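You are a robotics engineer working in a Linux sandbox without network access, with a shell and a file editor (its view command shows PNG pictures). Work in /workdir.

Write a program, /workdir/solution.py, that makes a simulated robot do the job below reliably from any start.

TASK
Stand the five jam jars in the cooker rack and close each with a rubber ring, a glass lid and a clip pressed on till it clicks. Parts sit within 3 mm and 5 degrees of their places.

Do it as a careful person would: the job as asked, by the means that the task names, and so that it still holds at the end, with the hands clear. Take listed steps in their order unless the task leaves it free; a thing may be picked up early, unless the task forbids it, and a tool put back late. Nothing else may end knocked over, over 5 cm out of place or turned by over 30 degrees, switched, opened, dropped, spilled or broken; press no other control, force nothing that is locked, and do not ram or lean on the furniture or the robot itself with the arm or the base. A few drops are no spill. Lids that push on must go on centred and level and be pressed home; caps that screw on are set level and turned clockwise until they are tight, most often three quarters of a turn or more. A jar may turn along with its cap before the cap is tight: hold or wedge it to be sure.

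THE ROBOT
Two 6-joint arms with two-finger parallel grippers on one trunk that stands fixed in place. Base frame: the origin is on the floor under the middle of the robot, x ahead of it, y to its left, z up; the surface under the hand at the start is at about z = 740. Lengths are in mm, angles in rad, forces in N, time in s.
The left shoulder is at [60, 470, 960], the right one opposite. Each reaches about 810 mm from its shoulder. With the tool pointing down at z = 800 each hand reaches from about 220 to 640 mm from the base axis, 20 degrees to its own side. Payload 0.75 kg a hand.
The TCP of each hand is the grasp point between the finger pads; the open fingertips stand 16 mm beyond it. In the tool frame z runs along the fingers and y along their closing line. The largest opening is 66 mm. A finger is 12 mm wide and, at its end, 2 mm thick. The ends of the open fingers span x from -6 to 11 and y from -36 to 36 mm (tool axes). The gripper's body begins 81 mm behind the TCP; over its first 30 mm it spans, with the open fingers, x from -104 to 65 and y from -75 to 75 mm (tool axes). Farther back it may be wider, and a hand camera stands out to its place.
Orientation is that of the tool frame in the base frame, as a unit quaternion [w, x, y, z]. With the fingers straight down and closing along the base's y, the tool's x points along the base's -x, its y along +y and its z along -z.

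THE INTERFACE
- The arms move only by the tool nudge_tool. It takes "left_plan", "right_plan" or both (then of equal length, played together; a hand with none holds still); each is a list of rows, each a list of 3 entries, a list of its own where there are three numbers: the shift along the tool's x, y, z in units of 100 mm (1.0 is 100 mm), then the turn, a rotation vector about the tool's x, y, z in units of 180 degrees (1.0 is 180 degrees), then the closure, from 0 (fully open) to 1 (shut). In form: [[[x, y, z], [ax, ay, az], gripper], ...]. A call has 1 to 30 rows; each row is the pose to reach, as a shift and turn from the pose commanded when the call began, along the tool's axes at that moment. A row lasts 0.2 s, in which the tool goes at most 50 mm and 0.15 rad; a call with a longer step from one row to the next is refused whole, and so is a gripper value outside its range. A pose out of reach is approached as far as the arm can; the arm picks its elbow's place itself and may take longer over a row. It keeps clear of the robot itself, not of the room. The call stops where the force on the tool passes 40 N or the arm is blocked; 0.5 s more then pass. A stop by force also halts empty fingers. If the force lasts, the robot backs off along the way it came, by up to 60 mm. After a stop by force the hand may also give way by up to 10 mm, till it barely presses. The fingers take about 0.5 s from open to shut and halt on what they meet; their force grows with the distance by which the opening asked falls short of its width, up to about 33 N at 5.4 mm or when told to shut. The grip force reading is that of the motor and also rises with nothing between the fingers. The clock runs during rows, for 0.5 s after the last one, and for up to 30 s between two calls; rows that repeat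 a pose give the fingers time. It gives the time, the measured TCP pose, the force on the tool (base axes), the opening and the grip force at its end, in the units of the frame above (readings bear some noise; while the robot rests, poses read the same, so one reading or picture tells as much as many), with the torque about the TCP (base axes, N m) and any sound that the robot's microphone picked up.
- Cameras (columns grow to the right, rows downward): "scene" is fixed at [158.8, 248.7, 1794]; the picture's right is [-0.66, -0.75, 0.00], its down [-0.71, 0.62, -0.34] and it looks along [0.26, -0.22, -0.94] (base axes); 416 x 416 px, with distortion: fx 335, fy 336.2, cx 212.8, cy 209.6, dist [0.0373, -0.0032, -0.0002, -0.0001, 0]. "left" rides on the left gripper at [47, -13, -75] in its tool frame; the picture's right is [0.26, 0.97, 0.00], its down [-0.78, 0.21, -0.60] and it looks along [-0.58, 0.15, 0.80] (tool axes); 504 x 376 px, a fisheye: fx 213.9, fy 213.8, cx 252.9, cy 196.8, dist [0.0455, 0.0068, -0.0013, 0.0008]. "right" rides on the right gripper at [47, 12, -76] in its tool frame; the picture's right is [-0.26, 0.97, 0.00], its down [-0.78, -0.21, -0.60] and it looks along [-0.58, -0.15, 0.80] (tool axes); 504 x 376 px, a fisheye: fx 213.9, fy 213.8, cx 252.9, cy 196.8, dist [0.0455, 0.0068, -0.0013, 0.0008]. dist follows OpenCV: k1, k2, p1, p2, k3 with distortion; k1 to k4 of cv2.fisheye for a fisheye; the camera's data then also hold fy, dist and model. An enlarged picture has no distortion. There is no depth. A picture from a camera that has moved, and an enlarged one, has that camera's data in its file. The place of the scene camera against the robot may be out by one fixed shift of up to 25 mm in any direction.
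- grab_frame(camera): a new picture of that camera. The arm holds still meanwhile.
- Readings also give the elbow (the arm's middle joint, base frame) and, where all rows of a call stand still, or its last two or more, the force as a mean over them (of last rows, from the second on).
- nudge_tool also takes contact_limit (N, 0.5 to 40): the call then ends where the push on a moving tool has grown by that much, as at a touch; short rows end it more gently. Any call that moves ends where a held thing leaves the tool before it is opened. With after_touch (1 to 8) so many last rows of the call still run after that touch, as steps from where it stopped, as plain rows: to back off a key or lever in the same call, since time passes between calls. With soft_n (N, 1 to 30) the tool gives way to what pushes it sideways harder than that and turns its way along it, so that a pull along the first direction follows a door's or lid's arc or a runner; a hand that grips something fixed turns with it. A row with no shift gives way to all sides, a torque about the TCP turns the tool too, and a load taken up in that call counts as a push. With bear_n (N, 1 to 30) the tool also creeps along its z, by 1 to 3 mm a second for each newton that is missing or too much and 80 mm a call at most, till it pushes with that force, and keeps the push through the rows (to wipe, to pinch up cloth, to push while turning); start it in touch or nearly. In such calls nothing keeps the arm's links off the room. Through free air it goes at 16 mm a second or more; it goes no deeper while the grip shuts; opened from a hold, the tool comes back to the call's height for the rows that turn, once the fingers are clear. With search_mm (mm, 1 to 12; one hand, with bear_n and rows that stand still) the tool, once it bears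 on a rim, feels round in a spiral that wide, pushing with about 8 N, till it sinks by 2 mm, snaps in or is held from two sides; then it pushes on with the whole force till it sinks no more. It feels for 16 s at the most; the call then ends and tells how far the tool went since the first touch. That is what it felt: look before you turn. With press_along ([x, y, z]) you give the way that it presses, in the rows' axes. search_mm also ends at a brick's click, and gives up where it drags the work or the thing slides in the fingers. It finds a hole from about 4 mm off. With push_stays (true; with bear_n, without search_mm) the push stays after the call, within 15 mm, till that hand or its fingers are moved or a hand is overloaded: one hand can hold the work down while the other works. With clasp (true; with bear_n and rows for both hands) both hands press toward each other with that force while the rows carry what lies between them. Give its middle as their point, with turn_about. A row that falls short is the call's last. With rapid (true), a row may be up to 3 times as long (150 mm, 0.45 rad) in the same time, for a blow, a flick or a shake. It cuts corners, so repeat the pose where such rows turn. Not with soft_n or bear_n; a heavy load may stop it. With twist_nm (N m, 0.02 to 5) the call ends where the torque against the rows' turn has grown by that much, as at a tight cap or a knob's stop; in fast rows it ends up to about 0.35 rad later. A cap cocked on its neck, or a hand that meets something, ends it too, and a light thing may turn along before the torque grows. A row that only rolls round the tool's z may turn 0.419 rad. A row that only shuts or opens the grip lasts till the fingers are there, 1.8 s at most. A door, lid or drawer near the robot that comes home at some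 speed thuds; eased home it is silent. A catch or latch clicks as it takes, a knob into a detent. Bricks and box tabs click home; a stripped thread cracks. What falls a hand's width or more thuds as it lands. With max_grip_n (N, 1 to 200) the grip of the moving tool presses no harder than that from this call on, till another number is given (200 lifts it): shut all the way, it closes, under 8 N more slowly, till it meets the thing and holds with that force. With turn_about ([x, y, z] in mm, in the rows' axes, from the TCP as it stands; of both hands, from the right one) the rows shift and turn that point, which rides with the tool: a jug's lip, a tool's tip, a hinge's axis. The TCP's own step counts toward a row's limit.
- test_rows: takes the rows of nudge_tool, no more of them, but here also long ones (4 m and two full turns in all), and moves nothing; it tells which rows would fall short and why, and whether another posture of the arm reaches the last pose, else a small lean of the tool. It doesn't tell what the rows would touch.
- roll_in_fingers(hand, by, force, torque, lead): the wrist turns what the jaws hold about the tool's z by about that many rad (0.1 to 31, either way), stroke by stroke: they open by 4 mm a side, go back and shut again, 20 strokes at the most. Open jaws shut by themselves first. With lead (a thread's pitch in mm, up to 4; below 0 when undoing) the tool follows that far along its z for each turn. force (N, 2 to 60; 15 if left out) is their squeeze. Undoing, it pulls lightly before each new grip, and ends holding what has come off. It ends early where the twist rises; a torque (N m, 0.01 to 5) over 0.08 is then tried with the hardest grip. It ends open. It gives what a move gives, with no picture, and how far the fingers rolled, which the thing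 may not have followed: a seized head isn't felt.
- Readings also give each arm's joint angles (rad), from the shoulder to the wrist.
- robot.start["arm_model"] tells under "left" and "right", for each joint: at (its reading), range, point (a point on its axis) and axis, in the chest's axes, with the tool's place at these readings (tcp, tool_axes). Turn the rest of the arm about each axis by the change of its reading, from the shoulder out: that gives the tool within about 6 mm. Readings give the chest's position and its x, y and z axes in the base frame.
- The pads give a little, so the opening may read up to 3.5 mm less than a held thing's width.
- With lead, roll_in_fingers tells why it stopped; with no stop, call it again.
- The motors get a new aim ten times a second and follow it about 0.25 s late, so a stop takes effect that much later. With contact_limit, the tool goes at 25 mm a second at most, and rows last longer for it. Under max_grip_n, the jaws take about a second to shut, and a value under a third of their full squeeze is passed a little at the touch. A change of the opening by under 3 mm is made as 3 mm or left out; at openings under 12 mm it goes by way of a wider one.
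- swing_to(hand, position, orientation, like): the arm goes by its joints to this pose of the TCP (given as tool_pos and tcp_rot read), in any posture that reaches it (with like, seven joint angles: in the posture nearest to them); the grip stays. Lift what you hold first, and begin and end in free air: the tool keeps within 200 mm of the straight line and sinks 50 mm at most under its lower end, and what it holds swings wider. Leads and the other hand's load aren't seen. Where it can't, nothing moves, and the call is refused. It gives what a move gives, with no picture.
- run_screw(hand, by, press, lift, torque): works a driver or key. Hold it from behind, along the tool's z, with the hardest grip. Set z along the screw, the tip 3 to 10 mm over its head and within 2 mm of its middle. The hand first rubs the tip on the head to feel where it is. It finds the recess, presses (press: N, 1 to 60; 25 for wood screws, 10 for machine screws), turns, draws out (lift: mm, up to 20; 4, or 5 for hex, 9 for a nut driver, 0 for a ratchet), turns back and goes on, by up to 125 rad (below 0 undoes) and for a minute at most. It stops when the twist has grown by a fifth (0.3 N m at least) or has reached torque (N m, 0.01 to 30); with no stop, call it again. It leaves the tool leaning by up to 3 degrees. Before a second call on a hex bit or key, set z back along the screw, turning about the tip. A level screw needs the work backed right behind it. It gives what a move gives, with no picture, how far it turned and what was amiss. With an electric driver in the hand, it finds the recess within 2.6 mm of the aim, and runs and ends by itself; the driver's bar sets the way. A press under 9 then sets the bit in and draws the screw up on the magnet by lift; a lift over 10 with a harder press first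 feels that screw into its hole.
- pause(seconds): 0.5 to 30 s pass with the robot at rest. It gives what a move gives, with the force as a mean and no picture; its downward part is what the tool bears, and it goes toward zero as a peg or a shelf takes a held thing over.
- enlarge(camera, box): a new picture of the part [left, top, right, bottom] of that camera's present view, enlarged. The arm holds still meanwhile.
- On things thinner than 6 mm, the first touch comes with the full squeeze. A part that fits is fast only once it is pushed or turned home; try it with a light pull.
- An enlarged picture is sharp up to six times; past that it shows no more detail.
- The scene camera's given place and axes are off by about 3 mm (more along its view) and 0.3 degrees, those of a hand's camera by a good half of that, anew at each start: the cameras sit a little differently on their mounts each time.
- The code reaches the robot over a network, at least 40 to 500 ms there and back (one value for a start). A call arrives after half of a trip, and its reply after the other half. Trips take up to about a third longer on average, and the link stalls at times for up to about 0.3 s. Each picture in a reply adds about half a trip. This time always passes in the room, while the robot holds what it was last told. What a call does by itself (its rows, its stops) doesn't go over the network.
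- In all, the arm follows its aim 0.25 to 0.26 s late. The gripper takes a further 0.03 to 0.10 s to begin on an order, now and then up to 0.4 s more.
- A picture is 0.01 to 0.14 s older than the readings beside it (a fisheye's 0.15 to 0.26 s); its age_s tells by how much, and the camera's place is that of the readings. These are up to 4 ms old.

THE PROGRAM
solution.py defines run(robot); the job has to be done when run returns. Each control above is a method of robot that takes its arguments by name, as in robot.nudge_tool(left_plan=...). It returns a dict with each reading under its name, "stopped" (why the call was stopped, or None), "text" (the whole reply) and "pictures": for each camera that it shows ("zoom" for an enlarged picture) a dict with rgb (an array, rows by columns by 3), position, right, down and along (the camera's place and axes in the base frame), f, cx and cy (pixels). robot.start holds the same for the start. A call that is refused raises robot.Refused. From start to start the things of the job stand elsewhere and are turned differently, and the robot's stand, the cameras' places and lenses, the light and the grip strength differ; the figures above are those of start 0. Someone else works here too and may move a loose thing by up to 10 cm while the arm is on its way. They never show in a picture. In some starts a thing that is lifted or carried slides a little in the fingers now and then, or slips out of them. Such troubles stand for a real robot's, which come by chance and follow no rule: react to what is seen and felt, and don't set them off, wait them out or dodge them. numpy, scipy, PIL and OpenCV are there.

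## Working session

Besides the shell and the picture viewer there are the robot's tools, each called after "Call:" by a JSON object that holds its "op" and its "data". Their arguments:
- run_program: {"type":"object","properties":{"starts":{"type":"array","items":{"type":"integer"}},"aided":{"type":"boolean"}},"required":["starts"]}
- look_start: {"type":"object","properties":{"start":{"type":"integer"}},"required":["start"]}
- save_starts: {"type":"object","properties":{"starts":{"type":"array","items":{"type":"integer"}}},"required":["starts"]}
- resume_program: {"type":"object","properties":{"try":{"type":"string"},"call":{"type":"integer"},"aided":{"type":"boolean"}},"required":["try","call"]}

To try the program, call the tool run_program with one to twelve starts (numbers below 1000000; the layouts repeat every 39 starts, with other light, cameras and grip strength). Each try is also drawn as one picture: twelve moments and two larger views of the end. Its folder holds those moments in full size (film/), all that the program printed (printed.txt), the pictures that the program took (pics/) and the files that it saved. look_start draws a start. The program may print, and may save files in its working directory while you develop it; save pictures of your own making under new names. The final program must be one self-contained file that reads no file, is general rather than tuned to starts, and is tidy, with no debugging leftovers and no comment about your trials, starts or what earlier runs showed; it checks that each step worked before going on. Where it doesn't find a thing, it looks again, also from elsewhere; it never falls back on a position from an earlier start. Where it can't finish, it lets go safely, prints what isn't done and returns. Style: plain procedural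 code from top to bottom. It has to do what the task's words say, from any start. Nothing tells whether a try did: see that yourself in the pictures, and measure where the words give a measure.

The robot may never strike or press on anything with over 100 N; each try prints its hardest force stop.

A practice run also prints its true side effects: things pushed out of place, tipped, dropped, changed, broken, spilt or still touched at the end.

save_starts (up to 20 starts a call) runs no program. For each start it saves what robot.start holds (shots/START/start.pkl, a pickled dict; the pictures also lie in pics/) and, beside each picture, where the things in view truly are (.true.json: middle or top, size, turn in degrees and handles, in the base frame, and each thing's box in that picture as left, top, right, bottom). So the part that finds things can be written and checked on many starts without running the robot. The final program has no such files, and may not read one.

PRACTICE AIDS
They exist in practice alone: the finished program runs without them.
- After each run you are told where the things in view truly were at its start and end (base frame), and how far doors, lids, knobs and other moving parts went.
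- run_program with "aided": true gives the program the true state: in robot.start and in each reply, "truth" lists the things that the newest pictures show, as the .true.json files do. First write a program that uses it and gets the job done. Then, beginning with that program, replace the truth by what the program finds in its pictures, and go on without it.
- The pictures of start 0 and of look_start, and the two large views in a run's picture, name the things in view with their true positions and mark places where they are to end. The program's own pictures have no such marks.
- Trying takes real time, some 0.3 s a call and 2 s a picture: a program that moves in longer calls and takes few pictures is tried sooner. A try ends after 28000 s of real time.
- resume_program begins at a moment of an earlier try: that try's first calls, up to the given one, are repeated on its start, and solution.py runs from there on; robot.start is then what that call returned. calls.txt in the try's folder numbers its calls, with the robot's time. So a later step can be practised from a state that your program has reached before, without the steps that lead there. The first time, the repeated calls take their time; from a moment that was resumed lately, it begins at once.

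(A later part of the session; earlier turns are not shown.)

Call:
{"op": "run_program", "data": {"starts": [29,30,31,32,33,34,35,36,37,38], "aided": false}}

```text
start 29: the program ran to its end; ended at 1428 s after 858 calls; force stops 0; side effects: none; picture: runs/062_start29/film.png
truly, at the start (base frame, mm): cooker rack middle [503.0, 45.0, 761.0], turned -89.0 degrees; jam jar middle [697.0, 451.0, 773.0], turned -66.0 degrees; rubber ring middle [602.0, -146.0, 761.0], turned -72.0 degrees; glass lid middle [384.0, -177.0, 745.0], turned -74.0 degrees; jam jar middle [323.0, 179.0, 773.0], turned -154.0 degrees; rubber ring middle [599.0, -228.0, 761.0], turned -127.0 degrees; glass lid middle [322.0, 87.0, 745.0], turned -13.0 degrees; jam jar middle [657.0, 366.0, 773.0], turned 91.0 degrees; rubber ring middle [594.0, -317.0, 761.0], turned -87.0 degrees; glass lid middle [434.0, -290.0, 745.0], turned -88.0 degrees; jam jar middle [367.0, 356.0, 773.0], turned -104.0 degrees; rubber ring middle [522.0, -187.0, 761.0], turned -52.0 degrees; glass lid middle [284.0, -138.0, 745.0], turned -45.0 degrees; jam jar middle [549.0, 287.0, 773.0], turned -175.0 degrees; rubber ring middle [518.0, -269.0, 761.0], turned -107.0 degrees; glass lid middle [335.0, -383.0, 745.0], turned -109.0 degrees
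truly, at the end (base frame, mm): cooker rack middle [503.0, 45.0, 761.0], turned -89.0 degrees; jam jar middle [580.0, 44.0, 781.0], turned -82.0 degrees; rubber ring middle [527.0, 120.0, 809.0], turned 164.0 degrees; glass lid middle [442.0, 92.0, 816.0], turned 45.0 degrees; jam jar middle [526.0, 116.0, 781.0], turned -78.0 degrees; rubber ring middle [577.0, 43.0, 809.0], turned -63.0 degrees; glass lid middle [526.0, 116.0, 816.0], turned -28.0 degrees; jam jar middle [528.0, -25.0, 781.0], turned -7.0 degrees; rubber ring middle [527.0, -28.0, 809.0], turned -15.0 degrees; glass lid middle [443.0, 0.0, 816.0], turned -14.0 degrees; jam jar middle [442.0, 91.0, 781.0], turned -113.0 degrees; rubber ring middle [439.0, -1.0, 809.0], turned -71.0 degrees; glass lid middle [581.0, 44.0, 816.0], turned 15.0 degrees; jam jar middle [443.0, 1.0, 781.0], turned 176.0 degrees; rubber ring middle [439.0, 90.0, 809.0], turned -67.0 degrees; glass lid middle [529.0, -24.0, 816.0], turned 11.0 degrees

start 30: the program ran to its end; ended at 1387 s after 924 calls; force stops 0; side effects: none; picture: runs/062_start30/film.png
truly, at the start (base frame, mm): cooker rack middle [564.0, 74.0, 761.0], turned -98.0 degrees; jam jar middle [551.0, 303.0, 773.0], turned 149.0 degrees; rubber ring middle [650.0, -155.0, 761.0], turned -71.0 degrees; glass lid middle [461.0, -134.0, 745.0], turned -77.0 degrees; jam jar middle [717.0, 355.0, 773.0], turned -31.0 degrees; rubber ring middle [649.0, -237.0, 761.0], turned -126.0 degrees; glass lid middle [368.0, -235.0, 745.0], turned 1.0 degrees; jam jar middle [685.0, 262.0, 773.0], turned 10.0 degrees; rubber ring middle [646.0, -326.0, 761.0], turned -86.0 degrees; glass lid middle [473.0, -304.0, 745.0], turned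 -90.0 degrees; jam jar middle [372.0, 321.0, 773.0], turned 97.0 degrees; rubber ring middle [571.0, -197.0, 761.0], turned -51.0 degrees; glass lid middle [386.0, 9.0, 745.0], turned 173.0 degrees; jam jar middle [731.0, 452.0, 773.0], turned -106.0 degrees; rubber ring middle [568.0, -279.0, 761.0], turned -106.0 degrees; glass lid middle [360.0, -95.0, 745.0], turned -15.0 degrees
truly, at the end (base frame, mm): cooker rack middle [564.0, 74.0, 761.0], turned -97.0 degrees; jam jar middle [500.0, 39.0, 781.0], turned 110.0 degrees; rubber ring middle [580.0, -6.0, 809.0], turned -17.0 degrees; glass lid middle [510.0, 124.0, 816.0], turned -63.0 degrees; jam jar middle [510.0, 124.0, 781.0], turned -77.0 degrees; rubber ring middle [498.0, 37.0, 809.0], turned -50.0 degrees; glass lid middle [581.0, -2.0, 816.0], turned 124.0 degrees; jam jar middle [599.0, 142.0, 781.0], turned -15.0 degrees; rubber ring middle [597.0, 147.0, 809.0], turned -156.0 degrees; glass lid middle [501.0, 40.0, 816.0], turned 16.0 degrees; jam jar middle [580.0, -1.0, 781.0], turned -174.0 degrees; rubber ring middle [510.0, 128.0, 809.0], turned 175.0 degrees; glass lid middle [599.0, 142.0, 816.0], turned -156.0 degrees; jam jar middle [642.0, 65.0, 781.0], turned -135.0 degrees; rubber ring middle [638.0, 68.0, 809.0], turned -122.0 degrees; glass lid middle [641.0, 66.0, 816.0], turned -15.0 degrees

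start 31: the program ran to its end; ended at 1272 s after 922 calls; force stops 0; side effects: none; picture: runs/062_start31/film.png
truly, at the start (base frame, mm): cooker rack middle [488.0, 6.0, 761.0], turned -86.0 degrees; jam jar middle [726.0, 393.0, 773.0], turned 77.0 degrees; rubber ring middle [589.0, -180.0, 761.0], turned -70.0 degrees; glass lid middle [329.0, -386.0, 745.0], turned 111.0 degrees; jam jar middle [432.0, 213.0, 773.0], turned -76.0 degrees; rubber ring middle [590.0, -263.0, 761.0], turned -125.0 degrees; glass lid middle [736.0, -250.0, 745.0], turned 73.0 degrees; jam jar middle [485.0, 476.0, 773.0], turned -65.0 degrees; rubber ring middle [589.0, -351.0, 761.0], turned -85.0 degrees; glass lid middle [420.0, -358.0, 745.0], turned -99.0 degrees; jam jar middle [523.0, 323.0, 773.0], turned 166.0 degrees; rubber ring middle [511.0, -225.0, 761.0], turned -50.0 degrees; glass lid middle [268.0, -80.0, 745.0], turned 35.0 degrees; jam jar middle [555.0, 197.0, 773.0], turned 151.0 degrees; rubber ring middle [510.0, -307.0, 761.0], turned -105.0 degrees; glass lid middle [324.0, -179.0, 745.0], turned 26.0 degrees
truly, at the end (base frame, mm): cooker rack middle [488.0, 6.0, 761.0], turned -86.0 degrees; jam jar middle [566.0, 10.0, 781.0], turned 31.0 degrees; glass lid middle [515.0, -64.0, 816.0], turned 21.0 degrees; jam jar middle [426.0, 46.0, 781.0], turned -120.0 degrees; rubber ring middle [507.0, 75.0, 809.0], turned -34.0 degrees; glass lid middle [431.0, -45.0, 816.0], turned 71.0 degrees; jam jar middle [515.0, -64.0, 781.0], turned -20.0 degrees; rubber ring middle [422.0, 44.0, 809.0], turned -63.0 degrees; glass lid middle [426.0, 46.0, 816.0], turned -157.0 degrees; jam jar middle [431.0, -44.0, 781.0],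 turned 105.0 degrees; rubber ring middle [514.0, -68.0, 809.0], turned -19.0 degrees; glass lid middle [509.0, 78.0, 816.0], turned 125.0 degrees; jam jar middle [509.0, 78.0, 781.0], turned 157.0 degrees; rubber ring middle [564.0, 7.0, 809.0], turned -35.0 degrees; glass lid middle [566.0, 10.0, 816.0], turned -78.0 degrees; jar clip middle [515.0, -64.0, 815.0], turned -169.0 degrees

start 32: the program ran to its end; ended at 1475 s after 972 calls; force stops 0; side effects: none; picture: runs/062_start32/film.png
truly, at the start (base frame, mm): cooker rack middle [570.0, -30.0, 761.0], turned -90.0 degrees; jam jar middle [698.0, 292.0, 773.0], turned 61.0 degrees; rubber ring middle [660.0, -212.0, 761.0], turned -67.0 degrees; glass lid middle [480.0, -230.0, 745.0], turned -87.0 degrees; jam jar middle [688.0, 197.0, 773.0], turned 153.0 degrees; rubber ring middle [665.0, -294.0, 761.0], turned -122.0 degrees; glass lid middle [421.0, -313.0, 745.0], turned -106.0 degrees; jam jar middle [561.0, 191.0, 773.0], turned 17.0 degrees; rubber ring middle [669.0, -382.0, 761.0], turned -82.0 degrees; glass lid middle [473.0, -406.0, 745.0], turned 80.0 degrees; jam jar middle [445.0, 180.0, 773.0], turned -70.0 degrees; rubber ring middle [584.0, -260.0, 761.0], turned -47.0 degrees; glass lid middle [389.0, -134.0, 745.0], turned 97.0 degrees; jam jar middle [408.0, 373.0, 773.0], turned 73.0 degrees; rubber ring middle [588.0, -342.0, 761.0], turned -102.0 degrees; glass lid middle [395.0, -35.0, 745.0], turned -51.0 degrees
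truly, at the end (base frame, mm): cooker rack middle [570.0, -30.0, 761.0], turned -90.0 degrees; jam jar middle [596.0, 41.0, 781.0], turned 47.0 degrees; rubber ring middle [646.0, -31.0, 809.0], turned -61.0 degrees; glass lid middle [595.0, -101.0, 816.0], turned -27.0 degrees; jam jar middle [511.0, 16.0, 781.0], turned 152.0 degrees; rubber ring middle [506.0, -73.0, 809.0], turned -91.0 degrees; glass lid middle [510.0, 16.0, 816.0], turned 43.0 degrees; jam jar middle [648.0, -29.0, 781.0], turned 15.0 degrees; rubber ring middle [507.0, 15.0, 809.0], turned -74.0 degrees; glass lid middle [649.0, -30.0, 816.0], turned 4.0 degrees; jam jar middle [595.0, -101.0, 781.0], turned -56.0 degrees; rubber ring middle [592.0, -103.0, 809.0], turned -46.0 degrees; glass lid middle [511.0, -74.0, 816.0], turned 140.0 degrees; jam jar middle [511.0, -74.0, 781.0], turned -65.0 degrees; rubber ring middle [592.0, 39.0, 809.0], turned -59.0 degrees; glass lid middle [595.0, 41.0, 816.0], turned -53.0 degrees

start 33: the program ran to its end; ended at 1348 s after 825 calls; force stops 0; side effects: none; picture: runs/062_start33/film.png
truly, at the start (base frame, mm): cooker rack middle [479.0, -25.0, 761.0], turned -90.0 degrees; jam jar middle [732.0, 295.0, 773.0], turned -51.0 degrees; rubber ring middle [569.0, -227.0, 761.0], turned -64.0 degrees; glass lid middle [380.0, -431.0, 745.0], turned -146.0 degrees; jam jar middle [575.0, 384.0, 773.0], turned 110.0 degrees; rubber ring middle [578.0, -308.0, 761.0], turned -119.0 degrees; glass lid middle [699.0, -314.0, 745.0], turned 71.0 degrees; jam jar middle [481.0, 175.0, 773.0], turned -48.0 degrees; rubber ring middle [586.0, -397.0, 761.0], turned -79.0 degrees; glass lid middle [292.0, -159.0, 745.0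], turned -136.0 degrees; jam jar middle [595.0, 258.0, 773.0], turned 19.0 degrees; rubber ring middle [496.0, -279.0, 761.0], turned -44.0 degrees; glass lid middle [352.0, -272.0, 745.0], turned -105.0 degrees; jam jar middle [334.0, 346.0, 773.0], turned -57.0 degrees; rubber ring middle [503.0, -361.0, 761.0], turned -99.0 degrees; glass lid middle [293.0, -417.0, 745.0], turned 82.0 degrees
truly, at the end (base frame, mm): cooker rack middle [479.0, -25.0, 761.0], turned -90.0 degrees; jam jar middle [415.0, 19.0, 781.0], turned -53.0 degrees; rubber ring middle [552.0, -25.0, 809.0], turned -77.0 degrees; glass lid middle [501.0, -94.0, 816.0], turned 109.0 degrees; jam jar middle [556.0, -24.0, 781.0], turned 155.0 degrees; rubber ring middle [502.0, 41.0, 809.0], turned -29.0 degrees; glass lid middle [556.0, -24.0, 816.0], turned 115.0 degrees; jam jar middle [502.0, -95.0, 781.0], turned -153.0 degrees; rubber ring middle [416.0, -69.0, 809.0], turned -75.0 degrees; glass lid middle [504.0, 45.0, 816.0], turned -73.0 degrees; jam jar middle [419.0, -69.0, 781.0], turned -55.0 degrees; rubber ring middle [501.0, -99.0, 809.0], turned -2.0 degrees; glass lid middle [415.0, 20.0, 816.0], turned -179.0 degrees; jam jar middle [503.0, 45.0, 781.0], turned -178.0 degrees; rubber ring middle [412.0, 20.0, 809.0], turned -86.0 degrees; glass lid middle [420.0, -69.0, 816.0], turned -7.0 degrees

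start 34: the program ran to its end; ended at 1261 s after 779 calls; force stops 0; side effects: none; picture: runs/062_start34/film.png
truly, at the start (base frame, mm): cooker rack middle [464.0, -58.0, 761.0], turned -91.0 degrees; jam jar middle [662.0, 300.0, 773.0], turned -152.0 degrees; rubber ring middle [539.0, -280.0, 761.0], turned -70.0 degrees; glass lid middle [372.0, -278.0, 745.0], turned 90.0 degrees; jam jar middle [570.0, 413.0, 773.0], turned 70.0 degrees; rubber ring middle [540.0, -363.0, 761.0], turned -125.0 degrees; glass lid middle [344.0, -402.0, 745.0], turned 119.0 degrees; jam jar middle [561.0, 144.0, 773.0], turned 84.0 degrees; rubber ring middle [539.0, -451.0, 761.0], turned -85.0 degrees; glass lid middle [665.0, -376.0, 745.0], turned 41.0 degrees; jam jar middle [384.0, 130.0, 773.0], turned -167.0 degrees; rubber ring middle [461.0, -325.0, 761.0], turned -50.0 degrees; glass lid middle [295.0, -164.0, 745.0], turned -172.0 degrees; jam jar middle [399.0, 228.0, 773.0], turned 94.0 degrees; rubber ring middle [460.0, -407.0, 761.0], turned -105.0 degrees; glass lid middle [250.0, -449.0, 745.0], turned 31.0 degrees
truly, at the end (base frame, mm): cooker rack middle [464.0, -58.0, 761.0], turned -91.0 degrees; jam jar middle [402.0, -104.0, 781.0], turned 178.0 degrees; rubber ring middle [538.0, -61.0, 809.0], turned -84.0 degrees; glass lid middle [489.0, -128.0, 816.0], turned -48.0 degrees; rubber ring middle [488.0, 10.0, 809.0], turned -28.0 degrees; glass lid middle [542.0, -61.0, 816.0], turned -75.0 degrees; jam jar middle [491.0, 14.0, 781.0], turned 69.0 degrees; rubber ring middle [489.0, -132.0, 809.0], turned 4.0 degrees; glass lid middle [491.0, 14.0, 816.0], turned 101.0 degrees; jam jar middle [488.0, -129.0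, 781.0], turned -153.0 degrees; rubber ring middle [402.0, -108.0, 809.0], turned -2.0 degrees; glass lid middle [405.0, -14.0, 816.0], turned 128.0 degrees; jam jar middle [542.0, -60.0, 781.0], turned -171.0 degrees; glass lid middle [402.0, -103.0, 816.0], turned -73.0 degrees; jar clip middle [405.0, -14.0, 815.0], turned 79.0 degrees; jar clip middle [491.0, 14.0, 815.0], turned -12.0 degrees

start 35: the program ran to its end; ended at 1421 s after 853 calls; force stops 0; side effects: none; picture: runs/062_start35/film.png
truly, at the start (base frame, mm): cooker rack middle [512.0, -94.0, 761.0], turned 8.0 degrees; jam jar middle [692.0, 285.0, 773.0], turned -70.0 degrees; rubber ring middle [589.0, -280.0, 761.0], turned -70.0 degrees; glass lid middle [324.0, -161.0, 745.0], turned -96.0 degrees; jam jar middle [305.0, 173.0, 773.0], turned 70.0 degrees; rubber ring middle [590.0, -363.0, 761.0], turned -125.0 degrees; glass lid middle [405.0, -391.0, 745.0], turned -58.0 degrees; jam jar middle [570.0, 89.0, 773.0], turned -146.0 degrees; rubber ring middle [589.0, -451.0, 761.0], turned -85.0 degrees; glass lid middle [308.0, -295.0, 745.0], turned 161.0 degrees; jam jar middle [317.0, 264.0, 773.0], turned 104.0 degrees; rubber ring middle [511.0, -325.0, 761.0], turned -50.0 degrees; glass lid middle [323.0, 36.0, 745.0], turned -94.0 degrees; jam jar middle [699.0, 172.0, 773.0], turned 81.0 degrees; rubber ring middle [510.0, -407.0, 761.0], turned -105.0 degrees; glass lid middle [302.0, -395.0, 745.0], turned -169.0 degrees
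truly, at the end (base frame, mm): cooker rack middle [512.0, -94.0, 761.0], turned 8.0 degrees; jam jar middle [504.0, -20.0, 781.0], turned -103.0 degrees; rubber ring middle [567.0, -151.0, 809.0], turned -1.0 degrees; glass lid middle [567.0, -146.0, 816.0], turned -34.0 degrees; jam jar middle [566.0, -147.0, 781.0], turned 10.0 degrees; rubber ring middle [579.0, -60.0, 809.0], turned -86.0 degrees; glass lid middle [583.0, -60.0, 816.0], turned 62.0 degrees; jam jar middle [476.0, -159.0, 781.0], turned 180.0 degrees; rubber ring middle [477.0, -163.0, 809.0], turned -1.0 degrees; glass lid middle [439.0, -82.0, 816.0], turned 86.0 degrees; jam jar middle [583.0, -61.0, 781.0], turned -29.0 degrees; rubber ring middle [435.0, -81.0, 809.0], turned -118.0 degrees; glass lid middle [504.0, -20.0, 816.0], turned -124.0 degrees; jam jar middle [439.0, -82.0, 781.0], turned 66.0 degrees; rubber ring middle [502.0, -23.0, 809.0], turned -30.0 degrees; glass lid middle [476.0, -159.0, 816.0], turned 131.0 degrees

start 36: the program ran to its end; ended at 1296 s after 935 calls; force stops 0; side effects: none; picture: runs/062_start36/film.png
truly, at the start (base frame, mm): cooker rack middle [470.0, 120.0, 761.0], turned -90.0 degrees; jam jar middle [385.0, 529.0, 773.0], turned -139.0 degrees; rubber ring middle [608.0, -90.0, 761.0], turned -77.0 degrees; glass lid middle [310.0, -162.0, 745.0], turned -130.0 degrees; jam jar middle [574.0, 378.0, 773.0], turned 65.0 degrees; rubber ring middle [598.0, -171.0, 761.0], turned -132.0 degrees; glass lid middle [340.0, -60.0, 745.0], turned -161.0 degrees; jam jar middle [477.0, 495.0, 773.0], turned 89.0 degrees; rubber ring middle [585.0, -259.0, 761.0], turned -92.0 degrees; glass lid middle [401.0, -146.0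, 745.0], turned -160.0 degrees; jam jar middle [289.0, 418.0, 773.0], turned -65.0 degrees; rubber ring middle [524.0, -123.0, 761.0], turned -57.0 degrees; glass lid middle [300.0, 70.0, 745.0], turned 173.0 degrees; jam jar middle [412.0, 303.0, 773.0], turned -93.0 degrees; rubber ring middle [513.0, -205.0, 761.0], turned -112.0 degrees; glass lid middle [347.0, -260.0, 745.0], turned 177.0 degrees
truly, at the end (base frame, mm): cooker rack middle [470.0, 120.0, 761.0], turned -90.0 degrees; jam jar middle [494.0, 190.0, 781.0], turned 81.0 degrees; rubber ring middle [493.0, 54.0, 809.0], turned -158.0 degrees; glass lid middle [411.0, 164.0, 816.0], turned 5.0 degrees; jam jar middle [494.0, 50.0, 781.0], turned 66.0 degrees; rubber ring middle [408.0, 72.0, 809.0], turned -37.0 degrees; glass lid middle [493.0, 190.0, 816.0], turned -117.0 degrees; jam jar middle [548.0, 118.0, 781.0], turned -96.0 degrees; rubber ring middle [409.0, 160.0, 809.0], turned -26.0 degrees; glass lid middle [494.0, 50.0, 816.0], turned -70.0 degrees; jam jar middle [411.0, 164.0, 781.0], turned -110.0 degrees; rubber ring middle [545.0, 120.0, 809.0], turned -140.0 degrees; glass lid middle [548.0, 119.0, 816.0], turned 80.0 degrees; jam jar middle [411.0, 76.0, 781.0], turned 145.0 degrees; rubber ring middle [498.0, 193.0, 809.0], turned 136.0 degrees; glass lid middle [411.0, 75.0, 816.0], turned -63.0 degrees

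start 37: the program ran to its end; ended at 1170 s after 828 calls; force stops 0; side effects: none; picture: runs/062_start37/film.png
truly, at the start (base frame, mm): cooker rack middle [470.0, 20.0, 761.0], turned -90.0 degrees; jam jar middle [483.0, 327.0, 773.0], turned 4.0 degrees; rubber ring middle [599.0, -196.0, 761.0], turned -71.0 degrees; glass lid middle [367.0, -160.0, 745.0], turned -174.0 degrees; jam jar middle [650.0, 316.0, 773.0], turned 90.0 degrees; rubber ring middle [599.0, -278.0, 761.0], turned -126.0 degrees; glass lid middle [423.0, -273.0, 745.0], turned -102.0 degrees; jam jar middle [448.0, 448.0, 773.0], turned -68.0 degrees; rubber ring middle [597.0, -367.0, 761.0], turned -86.0 degrees; glass lid middle [322.0, -372.0, 745.0], turned -176.0 degrees; jam jar middle [530.0, 519.0, 773.0], turned 97.0 degrees; rubber ring middle [520.0, -239.0, 761.0], turned -51.0 degrees; glass lid middle [295.0, -164.0, 745.0], turned -2.0 degrees; jam jar middle [484.0, 243.0, 773.0], turned 92.0 degrees; rubber ring middle [518.0, -322.0, 761.0], turned -106.0 degrees; glass lid middle [313.0, -279.0, 745.0], turned -56.0 degrees
truly, at the end (base frame, mm): cooker rack middle [470.0, 20.0, 761.0], turned -90.0 degrees; jam jar middle [496.0, 91.0, 781.0], turned 34.0 degrees; rubber ring middle [543.0, 16.0, 809.0], turned -43.0 degrees; glass lid middle [546.0, 18.0, 816.0], turned -71.0 degrees; jam jar middle [495.0, -50.0, 781.0], turned 76.0 degrees; rubber ring middle [406.0, 62.0, 809.0], turned -75.0 degrees; glass lid middle [411.0, 64.0, 816.0], turned -147.0 degrees; jam jar middle [410.0, 63.0, 781.0], turned -113.0 degrees; rubber ring middle [494.0, -54.0, 809.0], turned -14.0 degrees; glass lid middle [411.0, -25.0,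 816.0], turned 78.0 degrees; jam jar middle [546.0, 19.0, 781.0], turned 140.0 degrees; glass lid middle [497.0, 92.0, 816.0], turned -107.0 degrees; jam jar middle [411.0, -26.0, 781.0], turned 121.0 degrees; rubber ring middle [493.0, 89.0, 809.0], turned -45.0 degrees; glass lid middle [495.0, -50.0, 816.0], turned -174.0 degrees; jar clip middle [496.0, 91.0, 815.0], turned -15.0 degrees

start 38: the program ran to its end; ended at 1339 s after 826 calls; force stops 0; side effects: none; picture: runs/062_start38/film.png
truly, at the start (base frame, mm): cooker rack middle [464.0, 14.0, 761.0], turned -91.0 degrees; jam jar middle [440.0, 307.0, 773.0], turned -96.0 degrees; rubber ring middle [599.0, -200.0, 761.0], turned -68.0 degrees; glass lid middle [303.0, -45.0, 745.0], turned -97.0 degrees; jam jar middle [706.0, 431.0, 773.0], turned 63.0 degrees; rubber ring middle [602.0, -282.0, 761.0], turned -123.0 degrees; glass lid middle [426.0, -188.0, 745.0], turned -64.0 degrees; jam jar middle [463.0, 393.0, 773.0], turned -158.0 degrees; rubber ring middle [605.0, -371.0, 761.0], turned -83.0 degrees; glass lid middle [312.0, -262.0, 745.0], turned -120.0 degrees; jam jar middle [546.0, 451.0, 773.0], turned 96.0 degrees; rubber ring middle [522.0, -247.0, 761.0], turned -48.0 degrees; glass lid middle [292.0, -170.0, 745.0], turned 117.0 degrees; jam jar middle [381.0, 217.0, 773.0], turned -64.0 degrees; rubber ring middle [525.0, -330.0, 761.0], turned -103.0 degrees; glass lid middle [396.0, -370.0, 745.0], turned 54.0 degrees
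truly, at the end (base frame, mm): cooker rack middle [464.0, 14.0, 761.0], turned -91.0 degrees; jam jar middle [491.0, 86.0, 781.0], turned -50.0 degrees; rubber ring middle [539.0, 11.0, 809.0], turned -59.0 degrees; glass lid middle [491.0, 85.0, 816.0], turned -80.0 degrees; jam jar middle [486.0, -61.0, 781.0], turned 3.0 degrees; rubber ring middle [488.0, 82.0, 809.0], turned -44.0 degrees; glass lid middle [542.0, 14.0, 816.0], turned -155.0 degrees; jam jar middle [403.0, -32.0, 781.0], turned -129.0 degrees; rubber ring middle [400.0, -34.0, 809.0], turned -57.0 degrees; glass lid middle [486.0, -60.0, 816.0], turned 105.0 degrees; jam jar middle [542.0, 13.0, 781.0], turned 149.0 degrees; rubber ring middle [486.0, -64.0, 809.0], turned -13.0 degrees; glass lid middle [404.0, -32.0, 816.0], turned 11.0 degrees; jam jar middle [405.0, 58.0, 781.0], turned -86.0 degrees; rubber ring middle [403.0, 56.0, 809.0], turned -65.0 degrees; glass lid middle [406.0, 58.0, 816.0], turned -5.0 degrees
```

```bash
cd /workdir && for s in 29 30 31 32 33 34 35 36 37 38; do d=runs/062_start$s; echo "== $s: $(ls $d | tr '\n' ' ') pics $(ls $d/pics | wc -l)"; cat $d/printed.txt | cut -c1-200 | head -5; done; head -30 runs/062_start29/calls.txt | cut -c1-250; ls runs/062_start29/film runs/062_start29/pics | head -60
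```

```text
== 29: calls.txt film film.png pics printed.txt solution.py  pics 236
== 30: calls.txt film film.png pics printed.txt solution.py  pics 242
== 31: calls.txt film film.png pics printed.txt solution.py  pics 252
== 32: calls.txt film film.png pics printed.txt solution.py  pics 262
== 33: calls.txt film film.png pics printed.txt solution.py  pics 228
== 34: calls.txt film film.png pics printed.txt solution.py  pics 226
== 35: calls.txt film film.png pics printed.txt solution.py  pics 238
== 36: calls.txt film film.png pics printed.txt solution.py  pics 248
== 37: calls.txt film film.png pics printed.txt solution.py  pics 230
== 38: calls.txt film film.png pics printed.txt solution.py  pics 230
1 2.4 s swing_to
2 3.5 s nudge_tool
3 5.7 s swing_to
4 6.8 s nudge_tool
5 9.2 s swing_to
6 10.3 s nudge_tool
7 10.6 s enlarge
8 12.5 s swing_to
9 13.5 s nudge_tool
10 13.8 s enlarge
11 16.4 s swing_to
12 17.4 s nudge_tool
13 17.7 s enlarge
14 19.7 s swing_to
15 20.7 s nudge_tool
16 21.0 s enlarge
17 23.0 s swing_to
18 24.0 s nudge_tool
19 24.3 s enlarge
20 27.1 s swing_to
21 28.1 s nudge_tool
22 28.4 s enlarge
23 31.2 s swing_to
24 32.2 s nudge_tool
25 32.5 s enlarge
26 35.0 s swing_to
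27 36.0 s nudge_tool
28 36.3 s enlarge
29 38.3 s swing_to
30 39.3 s nudge_tool
runs/062_start29/film:
00_0s.png
01_50s.png
02_86s.png
03_148s.png
04_237s.png
05_332s.png
06_514s.png
07_669s.png
08_826s.png
09_1018s.png
10_1190s.png
11_1428s.png

runs/062_start29/pics:
000_left.json
000_left.png
000_right.json
000_right.png
000_scene.json
000_scene.png
008_zoom.json
008_zoom.png
012_zoom.json
012_zoom.png
015_zoom.json
015_zoom.png
019_zoom.json
019_zoom.png
023_zoom.json
023_zoom.png
027_zoom.json
027_zoom.png
030_zoom.json
030_zoom.png
034_zoom.json
034_zoom.png
037_zoom.json
037_zoom.png
041_zoom.json
041_zoom.png
044_zoom.json
044_zoom.png
048_zoom.json
048_zoom.png
052_zoom.json
052_zoom.png
055_zoom.json
055_zoom.png
059_zoom.json
059_zoom.png
062_zoom.json
062_zoom.png
066_zoom.json
066_zoom.png
070_zoom.json
070_zoom.png
073_zoom.json
073_zoom.png
077_zoom.json
```

View /workdir/runs/062_start29/film.png

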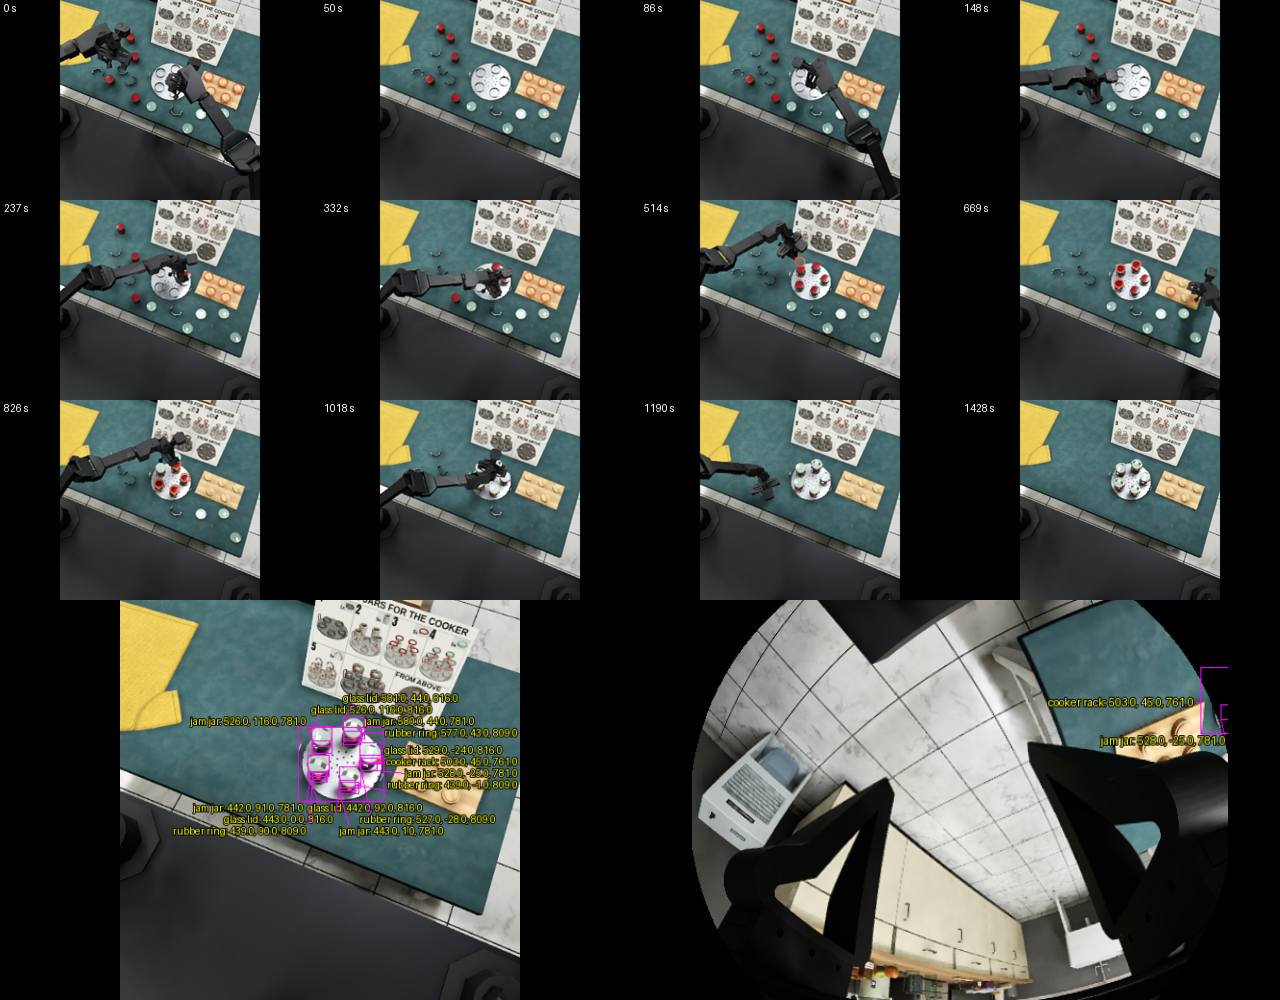

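```bash
cd /workdir && cat clipcheck.py; ls runs/062_start29/pics | grep png | tail -22 | tr '\n' ' '; echo; tail -25 runs/062_start29/calls.txt | cut -c1-200; grep -vE "^[0-9]+ [0-9.]+ s [a-z_]+$" runs/062_start*/calls.txt | cut -c1-220 | head -40; cat runs/062_start29/pics/008_zoom.json
```

```text
import sys,glob,pickle,cv2,numpy as np
rows=[]
for d in sorted(glob.glob(f'runs/{sys.argv[1]}_start*')):
    V=pickle.load(open(d+'/views.pkl','rb'))
    vs=[v for v in V if any(n[0]=='left' for n in v.get('notes',[]))]
    print(d,len(vs),[round(float(n[3]),2) for v in vs for n in v['notes'] if n[0]=='left'])
    ims=[cv2.resize(v['rgb'],(190,150)) for v in vs[-5:]]
    ims+= [np.zeros((150,190,3),np.uint8)]*(5-len(ims))
    r=np.hstack(ims).copy(); cv2.putText(r,d[-8:],(3,14),0,0.5,(255,255,0),1); rows.append(r)
h=(len(rows)+1)//2; rows+= [0*rows[0]]*(2*h-len(rows))
cv2.imwrite('v/a.png',np.hstack([np.vstack(rows[:h]),np.vstack(rows[h:])])[...,::-1])
651_zoom.png 658_zoom.png 673_zoom.png 689_zoom.png 696_zoom.png 716_zoom.png 721_zoom.png 735_zoom.png 754_zoom.png 761_zoom.png 784_zoom.png 789_zoom.png 803_zoom.png 820_zoom.png 827_zoom.png 841_zoom.png 855_zoom.png 861_zoom.png 883_zoom.png 888_zoom.png 903_zoom.png 918_zoom.png 
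834 1389.5 s nudge_tool
835 1391.3 s swing_to
836 1392.3 s nudge_tool
837 1394.0 s swing_to
838 1395.0 s nudge_tool
839 1396.4 s nudge_tool
840 1396.7 s enlarge
841 1400.0 s nudge_tool
842 1401.6 s nudge_tool
843 1403.4 s nudge_tool
844 1405.4 s nudge_tool
845 1407.2 s nudge_tool
846 1409.0 s nudge_tool
847 1410.5 s nudge_tool
848 1411.9 s nudge_tool
849 1413.3 s nudge_tool
850 1414.7 s nudge_tool
851 1416.1 s nudge_tool
852 1417.7 s nudge_tool
853 1419.3 s nudge_tool
854 1421.7 s nudge_tool
855 1422.0 s enlarge
856 1423.9 s nudge_tool
857 1426.8 s swing_to
858 1427.9 s nudge_tool
{"position": [352.0, 109.3, 1042.6], "right": [0.5592, 0.8258, -0.0729], "down": [0.5309, -0.2892, 0.7965], "along": [0.6368, -0.4841, -0.6001], "f": 271.8, "cx": 243.7, "cy": 448.9, "age_s": 0.218}
```

```bash
cd /workdir && sed -n 1560,1968p solution.py
```

```text
    send(robot, hand, [blend(arm["sent"], rest, part) for part in (0.35, 0.7, 1, 1)])


def let_go(robot, move):
    """Open the fingers, lift them clear and open them all the way."""
    hand = move["hand"]
    set_gap(robot, hand, move["hold"]["gap"])
    ARM[hand]["load"] = np.zeros((0, 3))
    rise(robot, hand, hover_over(true_pose(hand)))
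    if move["hold"]["gap"] < 66:
        set_gap(robot, hand, 66)


def shut_on(robot, move, goal):
    """Shut the fingers at a pose. A squeeze on a ring's rim would shoot the light board away, so there they feel first."""
    hand = move["hand"]
    if apart(true_pose(hand)[0], goal[0]) > 2.5:
        follow(robot, hand, [goal], 4, touching=True)
    if ARM[hand]["force"][2] > 15:
        ease_off(robot, hand)
    if is_on_the_board(move["part"]):
        set_gap(robot, hand, 0, max_grip_n=4)
        if ARM[hand]["gap"] >= move["hold"]["widths"][1]:
            return
    set_gap(robot, hand, 0, max_grip_n=200)


def is_hard_to_see(part):
    """Whether one close picture tells too little: of a lid on its edge, or of what searches keep finding where it showed nothing."""
    misses = sum(apart(place, part["pose"][0]) < 8 for place in NOT_SIGHTED)
    return (part["kind"] == "lid" and is_upset("lid", part["pose"])) or (part["quality"] == SOUGHT_OUT and misses >= 2)


def take(robot, move):
    """Shut the fingers on a part; gives its pose in the tool frame, or None with the hand open and clear."""
    hand, kind, part, hold = move["hand"], move["kind"], move["part"], move["hold"]
    as_noted = is_hard_to_see(part)
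    planned = tool_for(turned_round(part["pose"], move["turn"]), hold)
    if not (make_way_for(robot, hand) and travel(robot, hand, raised(planned, hover_over(planned)), joints_to_reach(hand, planned))):
        return None
    forget(part)
    pose = part["pose"] if as_noted else sight(robot, hand, kind, part["pose"])
    if pose is None:
        NOT_SIGHTED.append(part["pose"][0])
        return None
    part.update(pose=pose, quality=SIGHTED, seated=move["stack"] is not None and kind != "clip" and is_seated(kind, pose, move["end"]))
    PARTS.append(part)
    goal = tool_for(turned_round(pose, move["turn"]), hold)
    if part["seated"] or apart(goal[0], planned[0]) > 10 or angle_between(goal, planned) > 0.25:
        return None
    if hold["gap"] < 66:
        set_gap(robot, hand, hold["gap"])
    entry = np.clip(pose[0][2] + min(HEIGHT[kind], FLANGE) + 3 - lowest_tip(goal), 7, 22)
    if lower(robot, hand, goal, entry, FINGERTIP.mean(0)) or (hold["pinch"] is not None and np.linalg.norm(true_pose(hand)[0] - goal[0]) < 9):
        shut_on(robot, move, goal)
        held = composed(inverted(true_pose(hand)), pose)
        move["grip"] = ARM[hand]["gap"] if is_grounded(pose) else tab_gap(held)
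        forget(part)
        under_flange = kind == "ring" and abs(pose[0][2] - SEAT["ring"]) < 2.5 and true_pose(hand)[0][2] < goal[0][2] - 2.7
        if is_gripping(move) and not under_flange:
            return held
    FAILED_GRIPS.append(goal)
    let_go(robot, move)
    if as_noted:
        forget(part)
    return None


def has_snapped():
    return any("snap" in sound or "click" in sound for sound in HEARD)


def press(robot, hand, point):
    """Push straight down through a point of the tool, harder and harder till something snaps; then ease off."""
    arm = ARM[hand]
    heights = composed(tool_at(hand, arm["q"][:, None] + 1e-4 * np.eye(6, 7), arm["faults"]), (point, np.eye(3)))[0][:, 2]
    torques = (heights[6] - heights[:6]) / 0.1
    start = joints_for(hand, arm["sent"], arm["q"])
    for force in range(6, 48, 4):
        if has_snapped() or send(robot, hand, [tool_at(hand, start + force * torques / STIFFNESS)] * 3)["stopped"]:
            break
    ease_off(robot, hand)
    return has_snapped()


def come_over(robot, move, goal, height):
    """Carry the held part to this height over a pose of the tool; False if it is no longer in the fingers as it was taken."""
    hand = move["hand"]
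    return is_gripping(move) and travel(robot, hand, raised(goal, height), joints_to_reach(hand, goal)) and is_gripping(move)


def fit_on(robot, move, held):
    """Bring a held part down on its stack, and press a clip home; gives the part's pose there, or None.

    Where it will not go on, or the part that it needs does not show under it, that part is in doubt.
    """
    hand, kind, stack, end = move["hand"], move["kind"], move["stack"], move["end"]
    below = at_height(stack["place"], SEAT[UNDER[kind]]), np.eye(3)
    unproven = kind != "jar" and UNDER[kind] not in stack["reopened"]
    for _ in range(3):
        if not come_over(robot, move, composed(end, inverted(held)), ENTRY[kind] + 27):
            return None
        points = placed(composed(true_pose(hand), held), outline_of(kind)[0])
        view = look(robot, hand, np.vstack([points, placed(below, outline_of(UNDER[kind])[0])]), 20)
        held, before = in_hand(view, move, held), held
        seen, quality = fit_outline(view, outline_of(UNDER[kind]), below, [4, 4, 1.5 * (kind in ("lid", "clip")), 0, 0, 0])
        if quality < 0.3 or unproven and (rubber_share(view, seen) < 0.2 if kind == "lid" else kind == "clip" and not has_colour(view, "lid", seen)):
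            break
        if held is None:
            return None
        if angle_between(held, before) > 0.1:
            costs = seat_costs(kind, stack, [dict(move["hold"], pose=inverted(held))])[list(SIDE).index(hand), 0, 0]
            if costs.min() == np.inf:
                return None
            end = tuple(part[costs.argmin()] for part in seat_of(kind, stack))
            continue
        there = end[0] + seen[0] - below[0], end[1]
        goal = raised(composed(there, inverted(held)), 1.5 if kind == "ring" else -1.0)
        point = placed(held, [-15, 0, 7] if kind == "clip" else 0 * UP)
        HEARD.clear()
        down = lower(robot, hand, goal, ENTRY[kind], point)
        if down and (kind != "clip" or press(robot, hand, point)):
            return there
        move["part"]["misfits"] += 1
        rise(robot, hand, 32)
    if unproven:
        reopen(stack, seated=False)
    return None


def set_down(robot, move, goal):
    """Lower a held part to where it can rest; one that has slid down or hangs in a pinch gets there earlier."""
    hand = move["hand"]
    if not travel(robot, hand, raised(goal, HOVER), joints_to_reach(hand, goal)):
        return False
    lower(robot, hand, goal, 12, FINGERTIP.mean(0))
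    return ARM[hand]["gap"] > 0.4 and (move["hold"]["pinch"] is not None or true_pose(hand)[0][2] < goal[0][2] + 20)


def clip_in_place(robot, hand, end):
    """Whether a picture shows a clip astride the lid as planned."""
    view = look(robot, hand, placed(end, outline_of("clip")[0]), 35)
    pose, quality = fit_part(view, "clip", end, [3, 3, 3, 0.1, 0.1, 0.1])
    return quality > 0.65 and np.linalg.norm(pose[0] - end[0]) < 6


def is_seated(kind, pose, end):
    return abs(pose[0][2] - end[0][2]) < 2.5 and apart(pose[0], end[0]) < (6 if kind == "jar" else 3.5) and pose[1][2, 2] > np.cos(0.07)


def carry_out(robot, move):
    """Make one move and look at the result; False if it did not work. A part that will not go on is put back."""
    hand, kind, part, stack = move["hand"], move["kind"], move["part"], move["stack"]
    held = take(robot, move)
    if held is None:
        return False
    taken_at, end = true_pose(hand), None
    ARM[hand]["load"] = placed(held, circle(0 * UP, 34, 8))
    rise(robot, hand, 32)
    if stack:
        end = fit_on(robot, move, held)
    elif is_gripping(move) and set_down(robot, move, tool_for(turned_round(move["end"], move["turn"]), move["hold"])):
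        end = move["end"]
    worked = end is not None
    if not worked and ARM[hand]["gap"] > 0.4 and set_down(robot, move, taken_at):
        end = part["pose"]
    let_go(robot, move)
    if end is None:
        return False
    snapped = worked and kind == "clip" and stack is not None
    if snapped:
        pose = end if clip_in_place(robot, hand, end) else None
    else:
        pose = sight(robot, hand, kind, end)
    if pose is not None:
        seated = snapped or (worked and kind != "clip" and is_seated(kind, pose, end))
        if worked:
            part["misfits"] = part["misfits"] + (not seated) if stack else 0
        remember(kind, pose, SIGHTED, seated, part["misfits"])
    return worked and pose is not None


# ---------------------------------------------------------------- the job

MOST_TRIES = 9
MOST_STEPS = 90


def get_bearings(robot):
    """Find the rack and learn on it how both arms and their fingers differ from their readings."""
    park(robot, "right")
    park(robot, "left")
    first = find_rack(robot)
    if first is None:
        return False
    for hand in sorted(SIDE, key=lambda hand: hand != first):
        calibrated = calibrate(robot, hand)
        park(robot, hand)
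        if not calibrated:
            return False
        ARM[hand]["balance"] = white_balance(ARM[hand]["views"])
        measure_fingers(robot, hand)
    find_handles(ARM["left"]["views"] + ARM["right"]["views"])
    STACKS[:] = [dict(place=place, done=0, tab=0.0, tries=0, reopened=[]) for place in on_rack(SOCKETS)]
    return True


def search(robot, kinds, near):
    """Go over the table from new vantages, the nearest first, for as long as a part of these kinds is missing."""
    for shift, swivel in ((80, 0.5), (0, 0.0), (-60, -0.5)):
        survey(robot, sorted(patches(shift), key=lambda centre: apart(centre, near) // 200), swivel, kinds)


def map_table(robot):
    """Look over the whole table, and note afresh where the card, the board and the rings on it are."""
    MAP["bare"][:] = False
    PARTS[:] = [part for part in PARTS if not is_on_the_board(part)]
    survey(robot, patches())
    map_large_things()
    drop_false_parts()
    search(robot, KINDS, RACK["centre"])
    map_large_things()


def look_into_rack(robot, kind):
    """See whether the rack has shifted, and whether a missing part is on a stack or between them; glass shows only from close by."""
    view = look_over(robot, RACK["centre"])
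    if view is None:
        return
    follow_rack(view)
    if kind in ("ring", "lid"):
        note_stray(robot, view, RACK["centre"], kind)
    for stack in STACKS:
        if kind != "clip" and missing(kind) > 0 and stack["done"] == KINDS.index(kind) and not parts_at(stack):
            seat = at_height(stack["place"], SEAT[kind]), np.eye(3)
            pose = locate(view, kind, seat)
            if pose is not None and pose[0][2] > SEAT[kind] - 4 and not is_upset(kind, pose):
                remember(kind, pose, GLIMPSED, is_seated(kind, pose, seat))
    for swivel in (0.0, 0.9, -0.9) if kind in ("lid", "clip") else ():
        view = look_over(robot, RACK["centre"], swivel, distance=230) if missing(kind) > 0 else None
        for _, near in spot(vivid(view), kind, RACK["centre"], PLATE_RADIUS) if view else ():
            pose = sight(robot, view["hand"], kind, near) if missing(kind) > 0 and not is_known(view, kind, near) else None
            if pose is not None:
                remember(kind, pose, GLIMPSED)


def look_again(robot, kind, places):
    """After a move has failed: look at these places and the rack, and then farther afield for a part that is lost."""
    places = [at_height(place, TABLE) for place in places]
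    survey(robot, places[:1] + [place for place in places if apart(place, places[0]) > 100], 0.0, [kind])
    look_into_rack(robot, kind)
    search(robot, [kind], places[-1])


def seek_afresh(robot, kind, parts, place):
    for part in parts:
        forget(part)
    look_again(robot, kind, [part["pose"][0] for part in parts] or [place])


def attempt(robot, move):
    if not carry_out(robot, move):
        look_again(robot, move["kind"], [move["part"]["pose"][0], true_pose(move["hand"])[0]])


def is_wrong_way_up(part):
    """A lid on its back looks much as it should, but will not go on."""
    return is_upset(part["kind"], part["pose"]) or (part["kind"] == "lid" and part["misfits"] >= 3)


def next_move(parts, stack, directly=True):
    """A move that rights one of the parts or, if there is none or it keeps failing, one that brings a part toward a stack."""
    upright = [part for part in parts if not is_wrong_way_up(part)]
    move = plan_move(upright, stack, directly) if upright else None
    if move is not None and stack["tries"] > 3:
        return move
    return next(filter(None, (plan_righting(part, stack["tries"]) for part in parts if is_wrong_way_up(part))), move)


def count_seated(stack):
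    """Enter in a stack the next part, if it was seen to sit there."""
    kind = KINDS[stack["done"]]
    for part in parts_at(stack):
        if part["seated"] and part["kind"] == kind:
            forget(part)
            stack.update(done=stack["done"] + 1, tries=0, place=at_height(part["pose"][0], PLATE) if kind != "clip" else stack["place"])
            if kind == "ring":
                stack["tab"] = heading(part["pose"][1][:, 0])
            return True
    return False


def loose(kind, stack=None):
    """The parts of a kind that are on a stack or, with no stack given, low in the rack."""
    if stack:
        return [part for part in PARTS if part["kind"] == kind and np.linalg.norm(part["pose"][0] - at_height(stack["place"], SEAT[kind])) < 20]
    return [part for part in PARTS if part["kind"] == kind and is_sunk(part["pose"][0]) and not part["seated"]]


def move_out(robot, kind, stack, source=None, limit=GRAZING):
    """Lay aside the loose parts of a kind, if that costs less than the limit; False if one stays."""
    for _ in range(3):
        move = next_move(loose(kind, source), stack, directly=False)
        if move is not None and move["cost"] < limit:
            attempt(robot, move)
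    return not loose(kind, source)


def hindrance(stack, part):
    """How much stands between the hand and a part once this stack is gone, and how far off the stack is."""
    others = np.array([row for row in obstacles(middle_of(part)) if apart(row, stack["place"]) > 10])
    return min(pick_costs(part, others).min(), GRAZING) + apart(stack["place"], middle_of(part)) / 20


def take_down(robot, stack, leaving=0):
    """Lay the parts of a stack aside, from the top, but for so many; False if one of them stays."""
    count_seated(stack)
    for kind in KINDS[leaving:stack["done"]][::-1]:
        reopen(stack, seated=True)
        if not move_out(robot, kind, stack, stack):
            return False
    return True


def dig_out(robot, kind):
    """Get a part out from between the stacks by taking them down, one after another, till it can be reached."""
    barred = []
    while sunk := loose(kind):
        standing = [k for k, stack in enumerate(STACKS) if 0 < stack["done"] < len(KINDS) and len(stack["reopened"]) < MOST_TRIES and k not in barred
                    and all(part["seated"] or is_sunk(part["pose"][0]) for part in parts_at(stack))]
        if not standing:
            move_out(robot, kind, STACKS[0], limit=np.inf)
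            return
        k = min(standing, key=lambda k: hindrance(STACKS[k], sunk[0]))
        if not take_down(robot, STACKS[k]):
            count_seated(STACKS[k])
            barred.append(k)
            continue
        barred.clear()
        if sunk[0]["pose"][1][2, 2] < 0.9:
            seek_afresh(robot, kind, sunk, RACK["centre"])
        move_out(robot, kind, STACKS[k])


def jar_to_open(stack, rings):
    """The stack to be taken down to its jar, if rings that lie flat can get to this one by no open jar."""
    if not (all(is_grounded(ring["pose"]) for ring in rings) and is_remote(stack)):
        return None
    others = [other for other in STACKS if 0 < other["done"] < len(KINDS) and len(other["reopened"]) < MOST_TRIES and not is_remote(other)]
    nearest = min(others, key=lambda other: (other["done"], other["place"][0]), default=None)
    return nearest if nearest and nearest["done"] > 1 else None


def work_on(robot, stack):
    """Take one step toward the next part of a stack; one that lies astray in the rack is used first."""
    if count_seated(stack):
        return
    kind = KINDS[stack["done"]]
    stack["tries"] += 1
    if board_has_moved():
        return map_table(robot)
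    parts = [part for part in parts_at(stack) if part["kind"] == kind] or [part for part in PARTS if part["kind"] == kind]
    strays = [part for part in parts if not part["seated"] and apart(part["pose"][0], RACK["centre"]) < PLATE_RADIUS + 10]
    move = next_move(strays, stack)
    if loose(kind) and stack["tries"] < 5 and (move is None or move["cost"] > GRAZING or stack["tries"] == 4):
        stack["tries"] = 4
        return dig_out(robot, kind)
    if kind == "ring" and parts and not strays and (other := jar_to_open(stack, parts)):
        return take_down(robot, other, leaving=1)
    move = move or next_move(parts, stack)
    if move is not None:
        return attempt(robot, move)
    seek_afresh(robot, kind, parts, stack["place"])
    stack["tries"] += MOST_TRIES // 2 if any(part["kind"] == kind for part in PARTS) else MOST_TRIES


def precedence(stack):
    """All jars, then all rings, lids and clips; each time first the stack that the others would be in the way of."""
    return stack["done"], stack["done"] == 1 and not is_remote(stack), (1, -1, -1, 0)[stack["done"]] * stack["place"][1] - stack["place"][0]


def fill_rack(robot):
    """Clear the rack's surroundings, then build the stacks; one that was given up gets a second round at the end."""
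    for part in PARTS[:]:
        move = plan_move([part], STACKS[0], directly=False) if in_the_racks_lee(part) else None
        if move is not None:
            attempt(robot, move)
    for _ in range(2):
        for _ in range(MOST_STEPS):
            unfinished = [stack for stack in STACKS if stack["done"] < len(KINDS) and stack["tries"] < MOST_TRIES]
            if not unfinished:
                break
            work_on(robot, min(unfinished, key=precedence))
        for stack in STACKS:
            stack["tries"] = 0


def run(robot):
    set_up_arms(robot)
    if get_bearings(robot):
        map_table(robot)
        fill_rack(robot)
    else:
        print("Not done: the cooker rack could not be found and measured, so nothing was moved.")
    for hand in SIDE:
        park(robot, hand)
    for stack in STACKS:
        if stack["done"] < len(KINDS):
            print("Not done: the place near x %.0f, y %.0f lacks its %s." % (*stack["place"][:2], ", ".join(KINDS[stack["done"]:])))
```

```bash
cd /workdir && cat > fin1.py <<'E'
import sys,glob,json,cv2,numpy as np
run=sys.argv[1]; starts=sys.argv[2].split(','); n=int(sys.argv[3])
rows=[]
for s in starts:
    d=f'runs/{run}_start{s}'
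    fs=sorted(glob.glob(d+'/pics/*_zoom.png'),key=lambda f:int(f.split('/')[-1].split('_')[0]))
    calls=[l.split() for l in open(d+'/calls.txt')]
    en=[int(c[0]) for c in calls if c[3]=='enlarge']
    print(s,len(fs),len(en),len(calls))
    ims=[]
    for f in fs[-n:]:
        im=cv2.resize(cv2.imread(f),(150,120),interpolation=cv2.INTER_AREA)
        cv2.putText(im,s+'/'+f.split('/')[-1].split('_')[0],(2,12),0,0.42,(0,255,255),1); ims.append(im)
    per=12
    ims+=[0*ims[0]]*(-len(ims)%per)
    rows+=[np.hstack(ims[i:i+per]) for i in range(0,len(ims),per)]
cv2.imwrite('v/a.png',np.vstack(rows))
E
python3 fin1.py 062 29,30,31,32,33 24
```

```text
29 115 115 858
30 118 118 923
31 123 123 922
32 128 128 972
33 111 111 825
```

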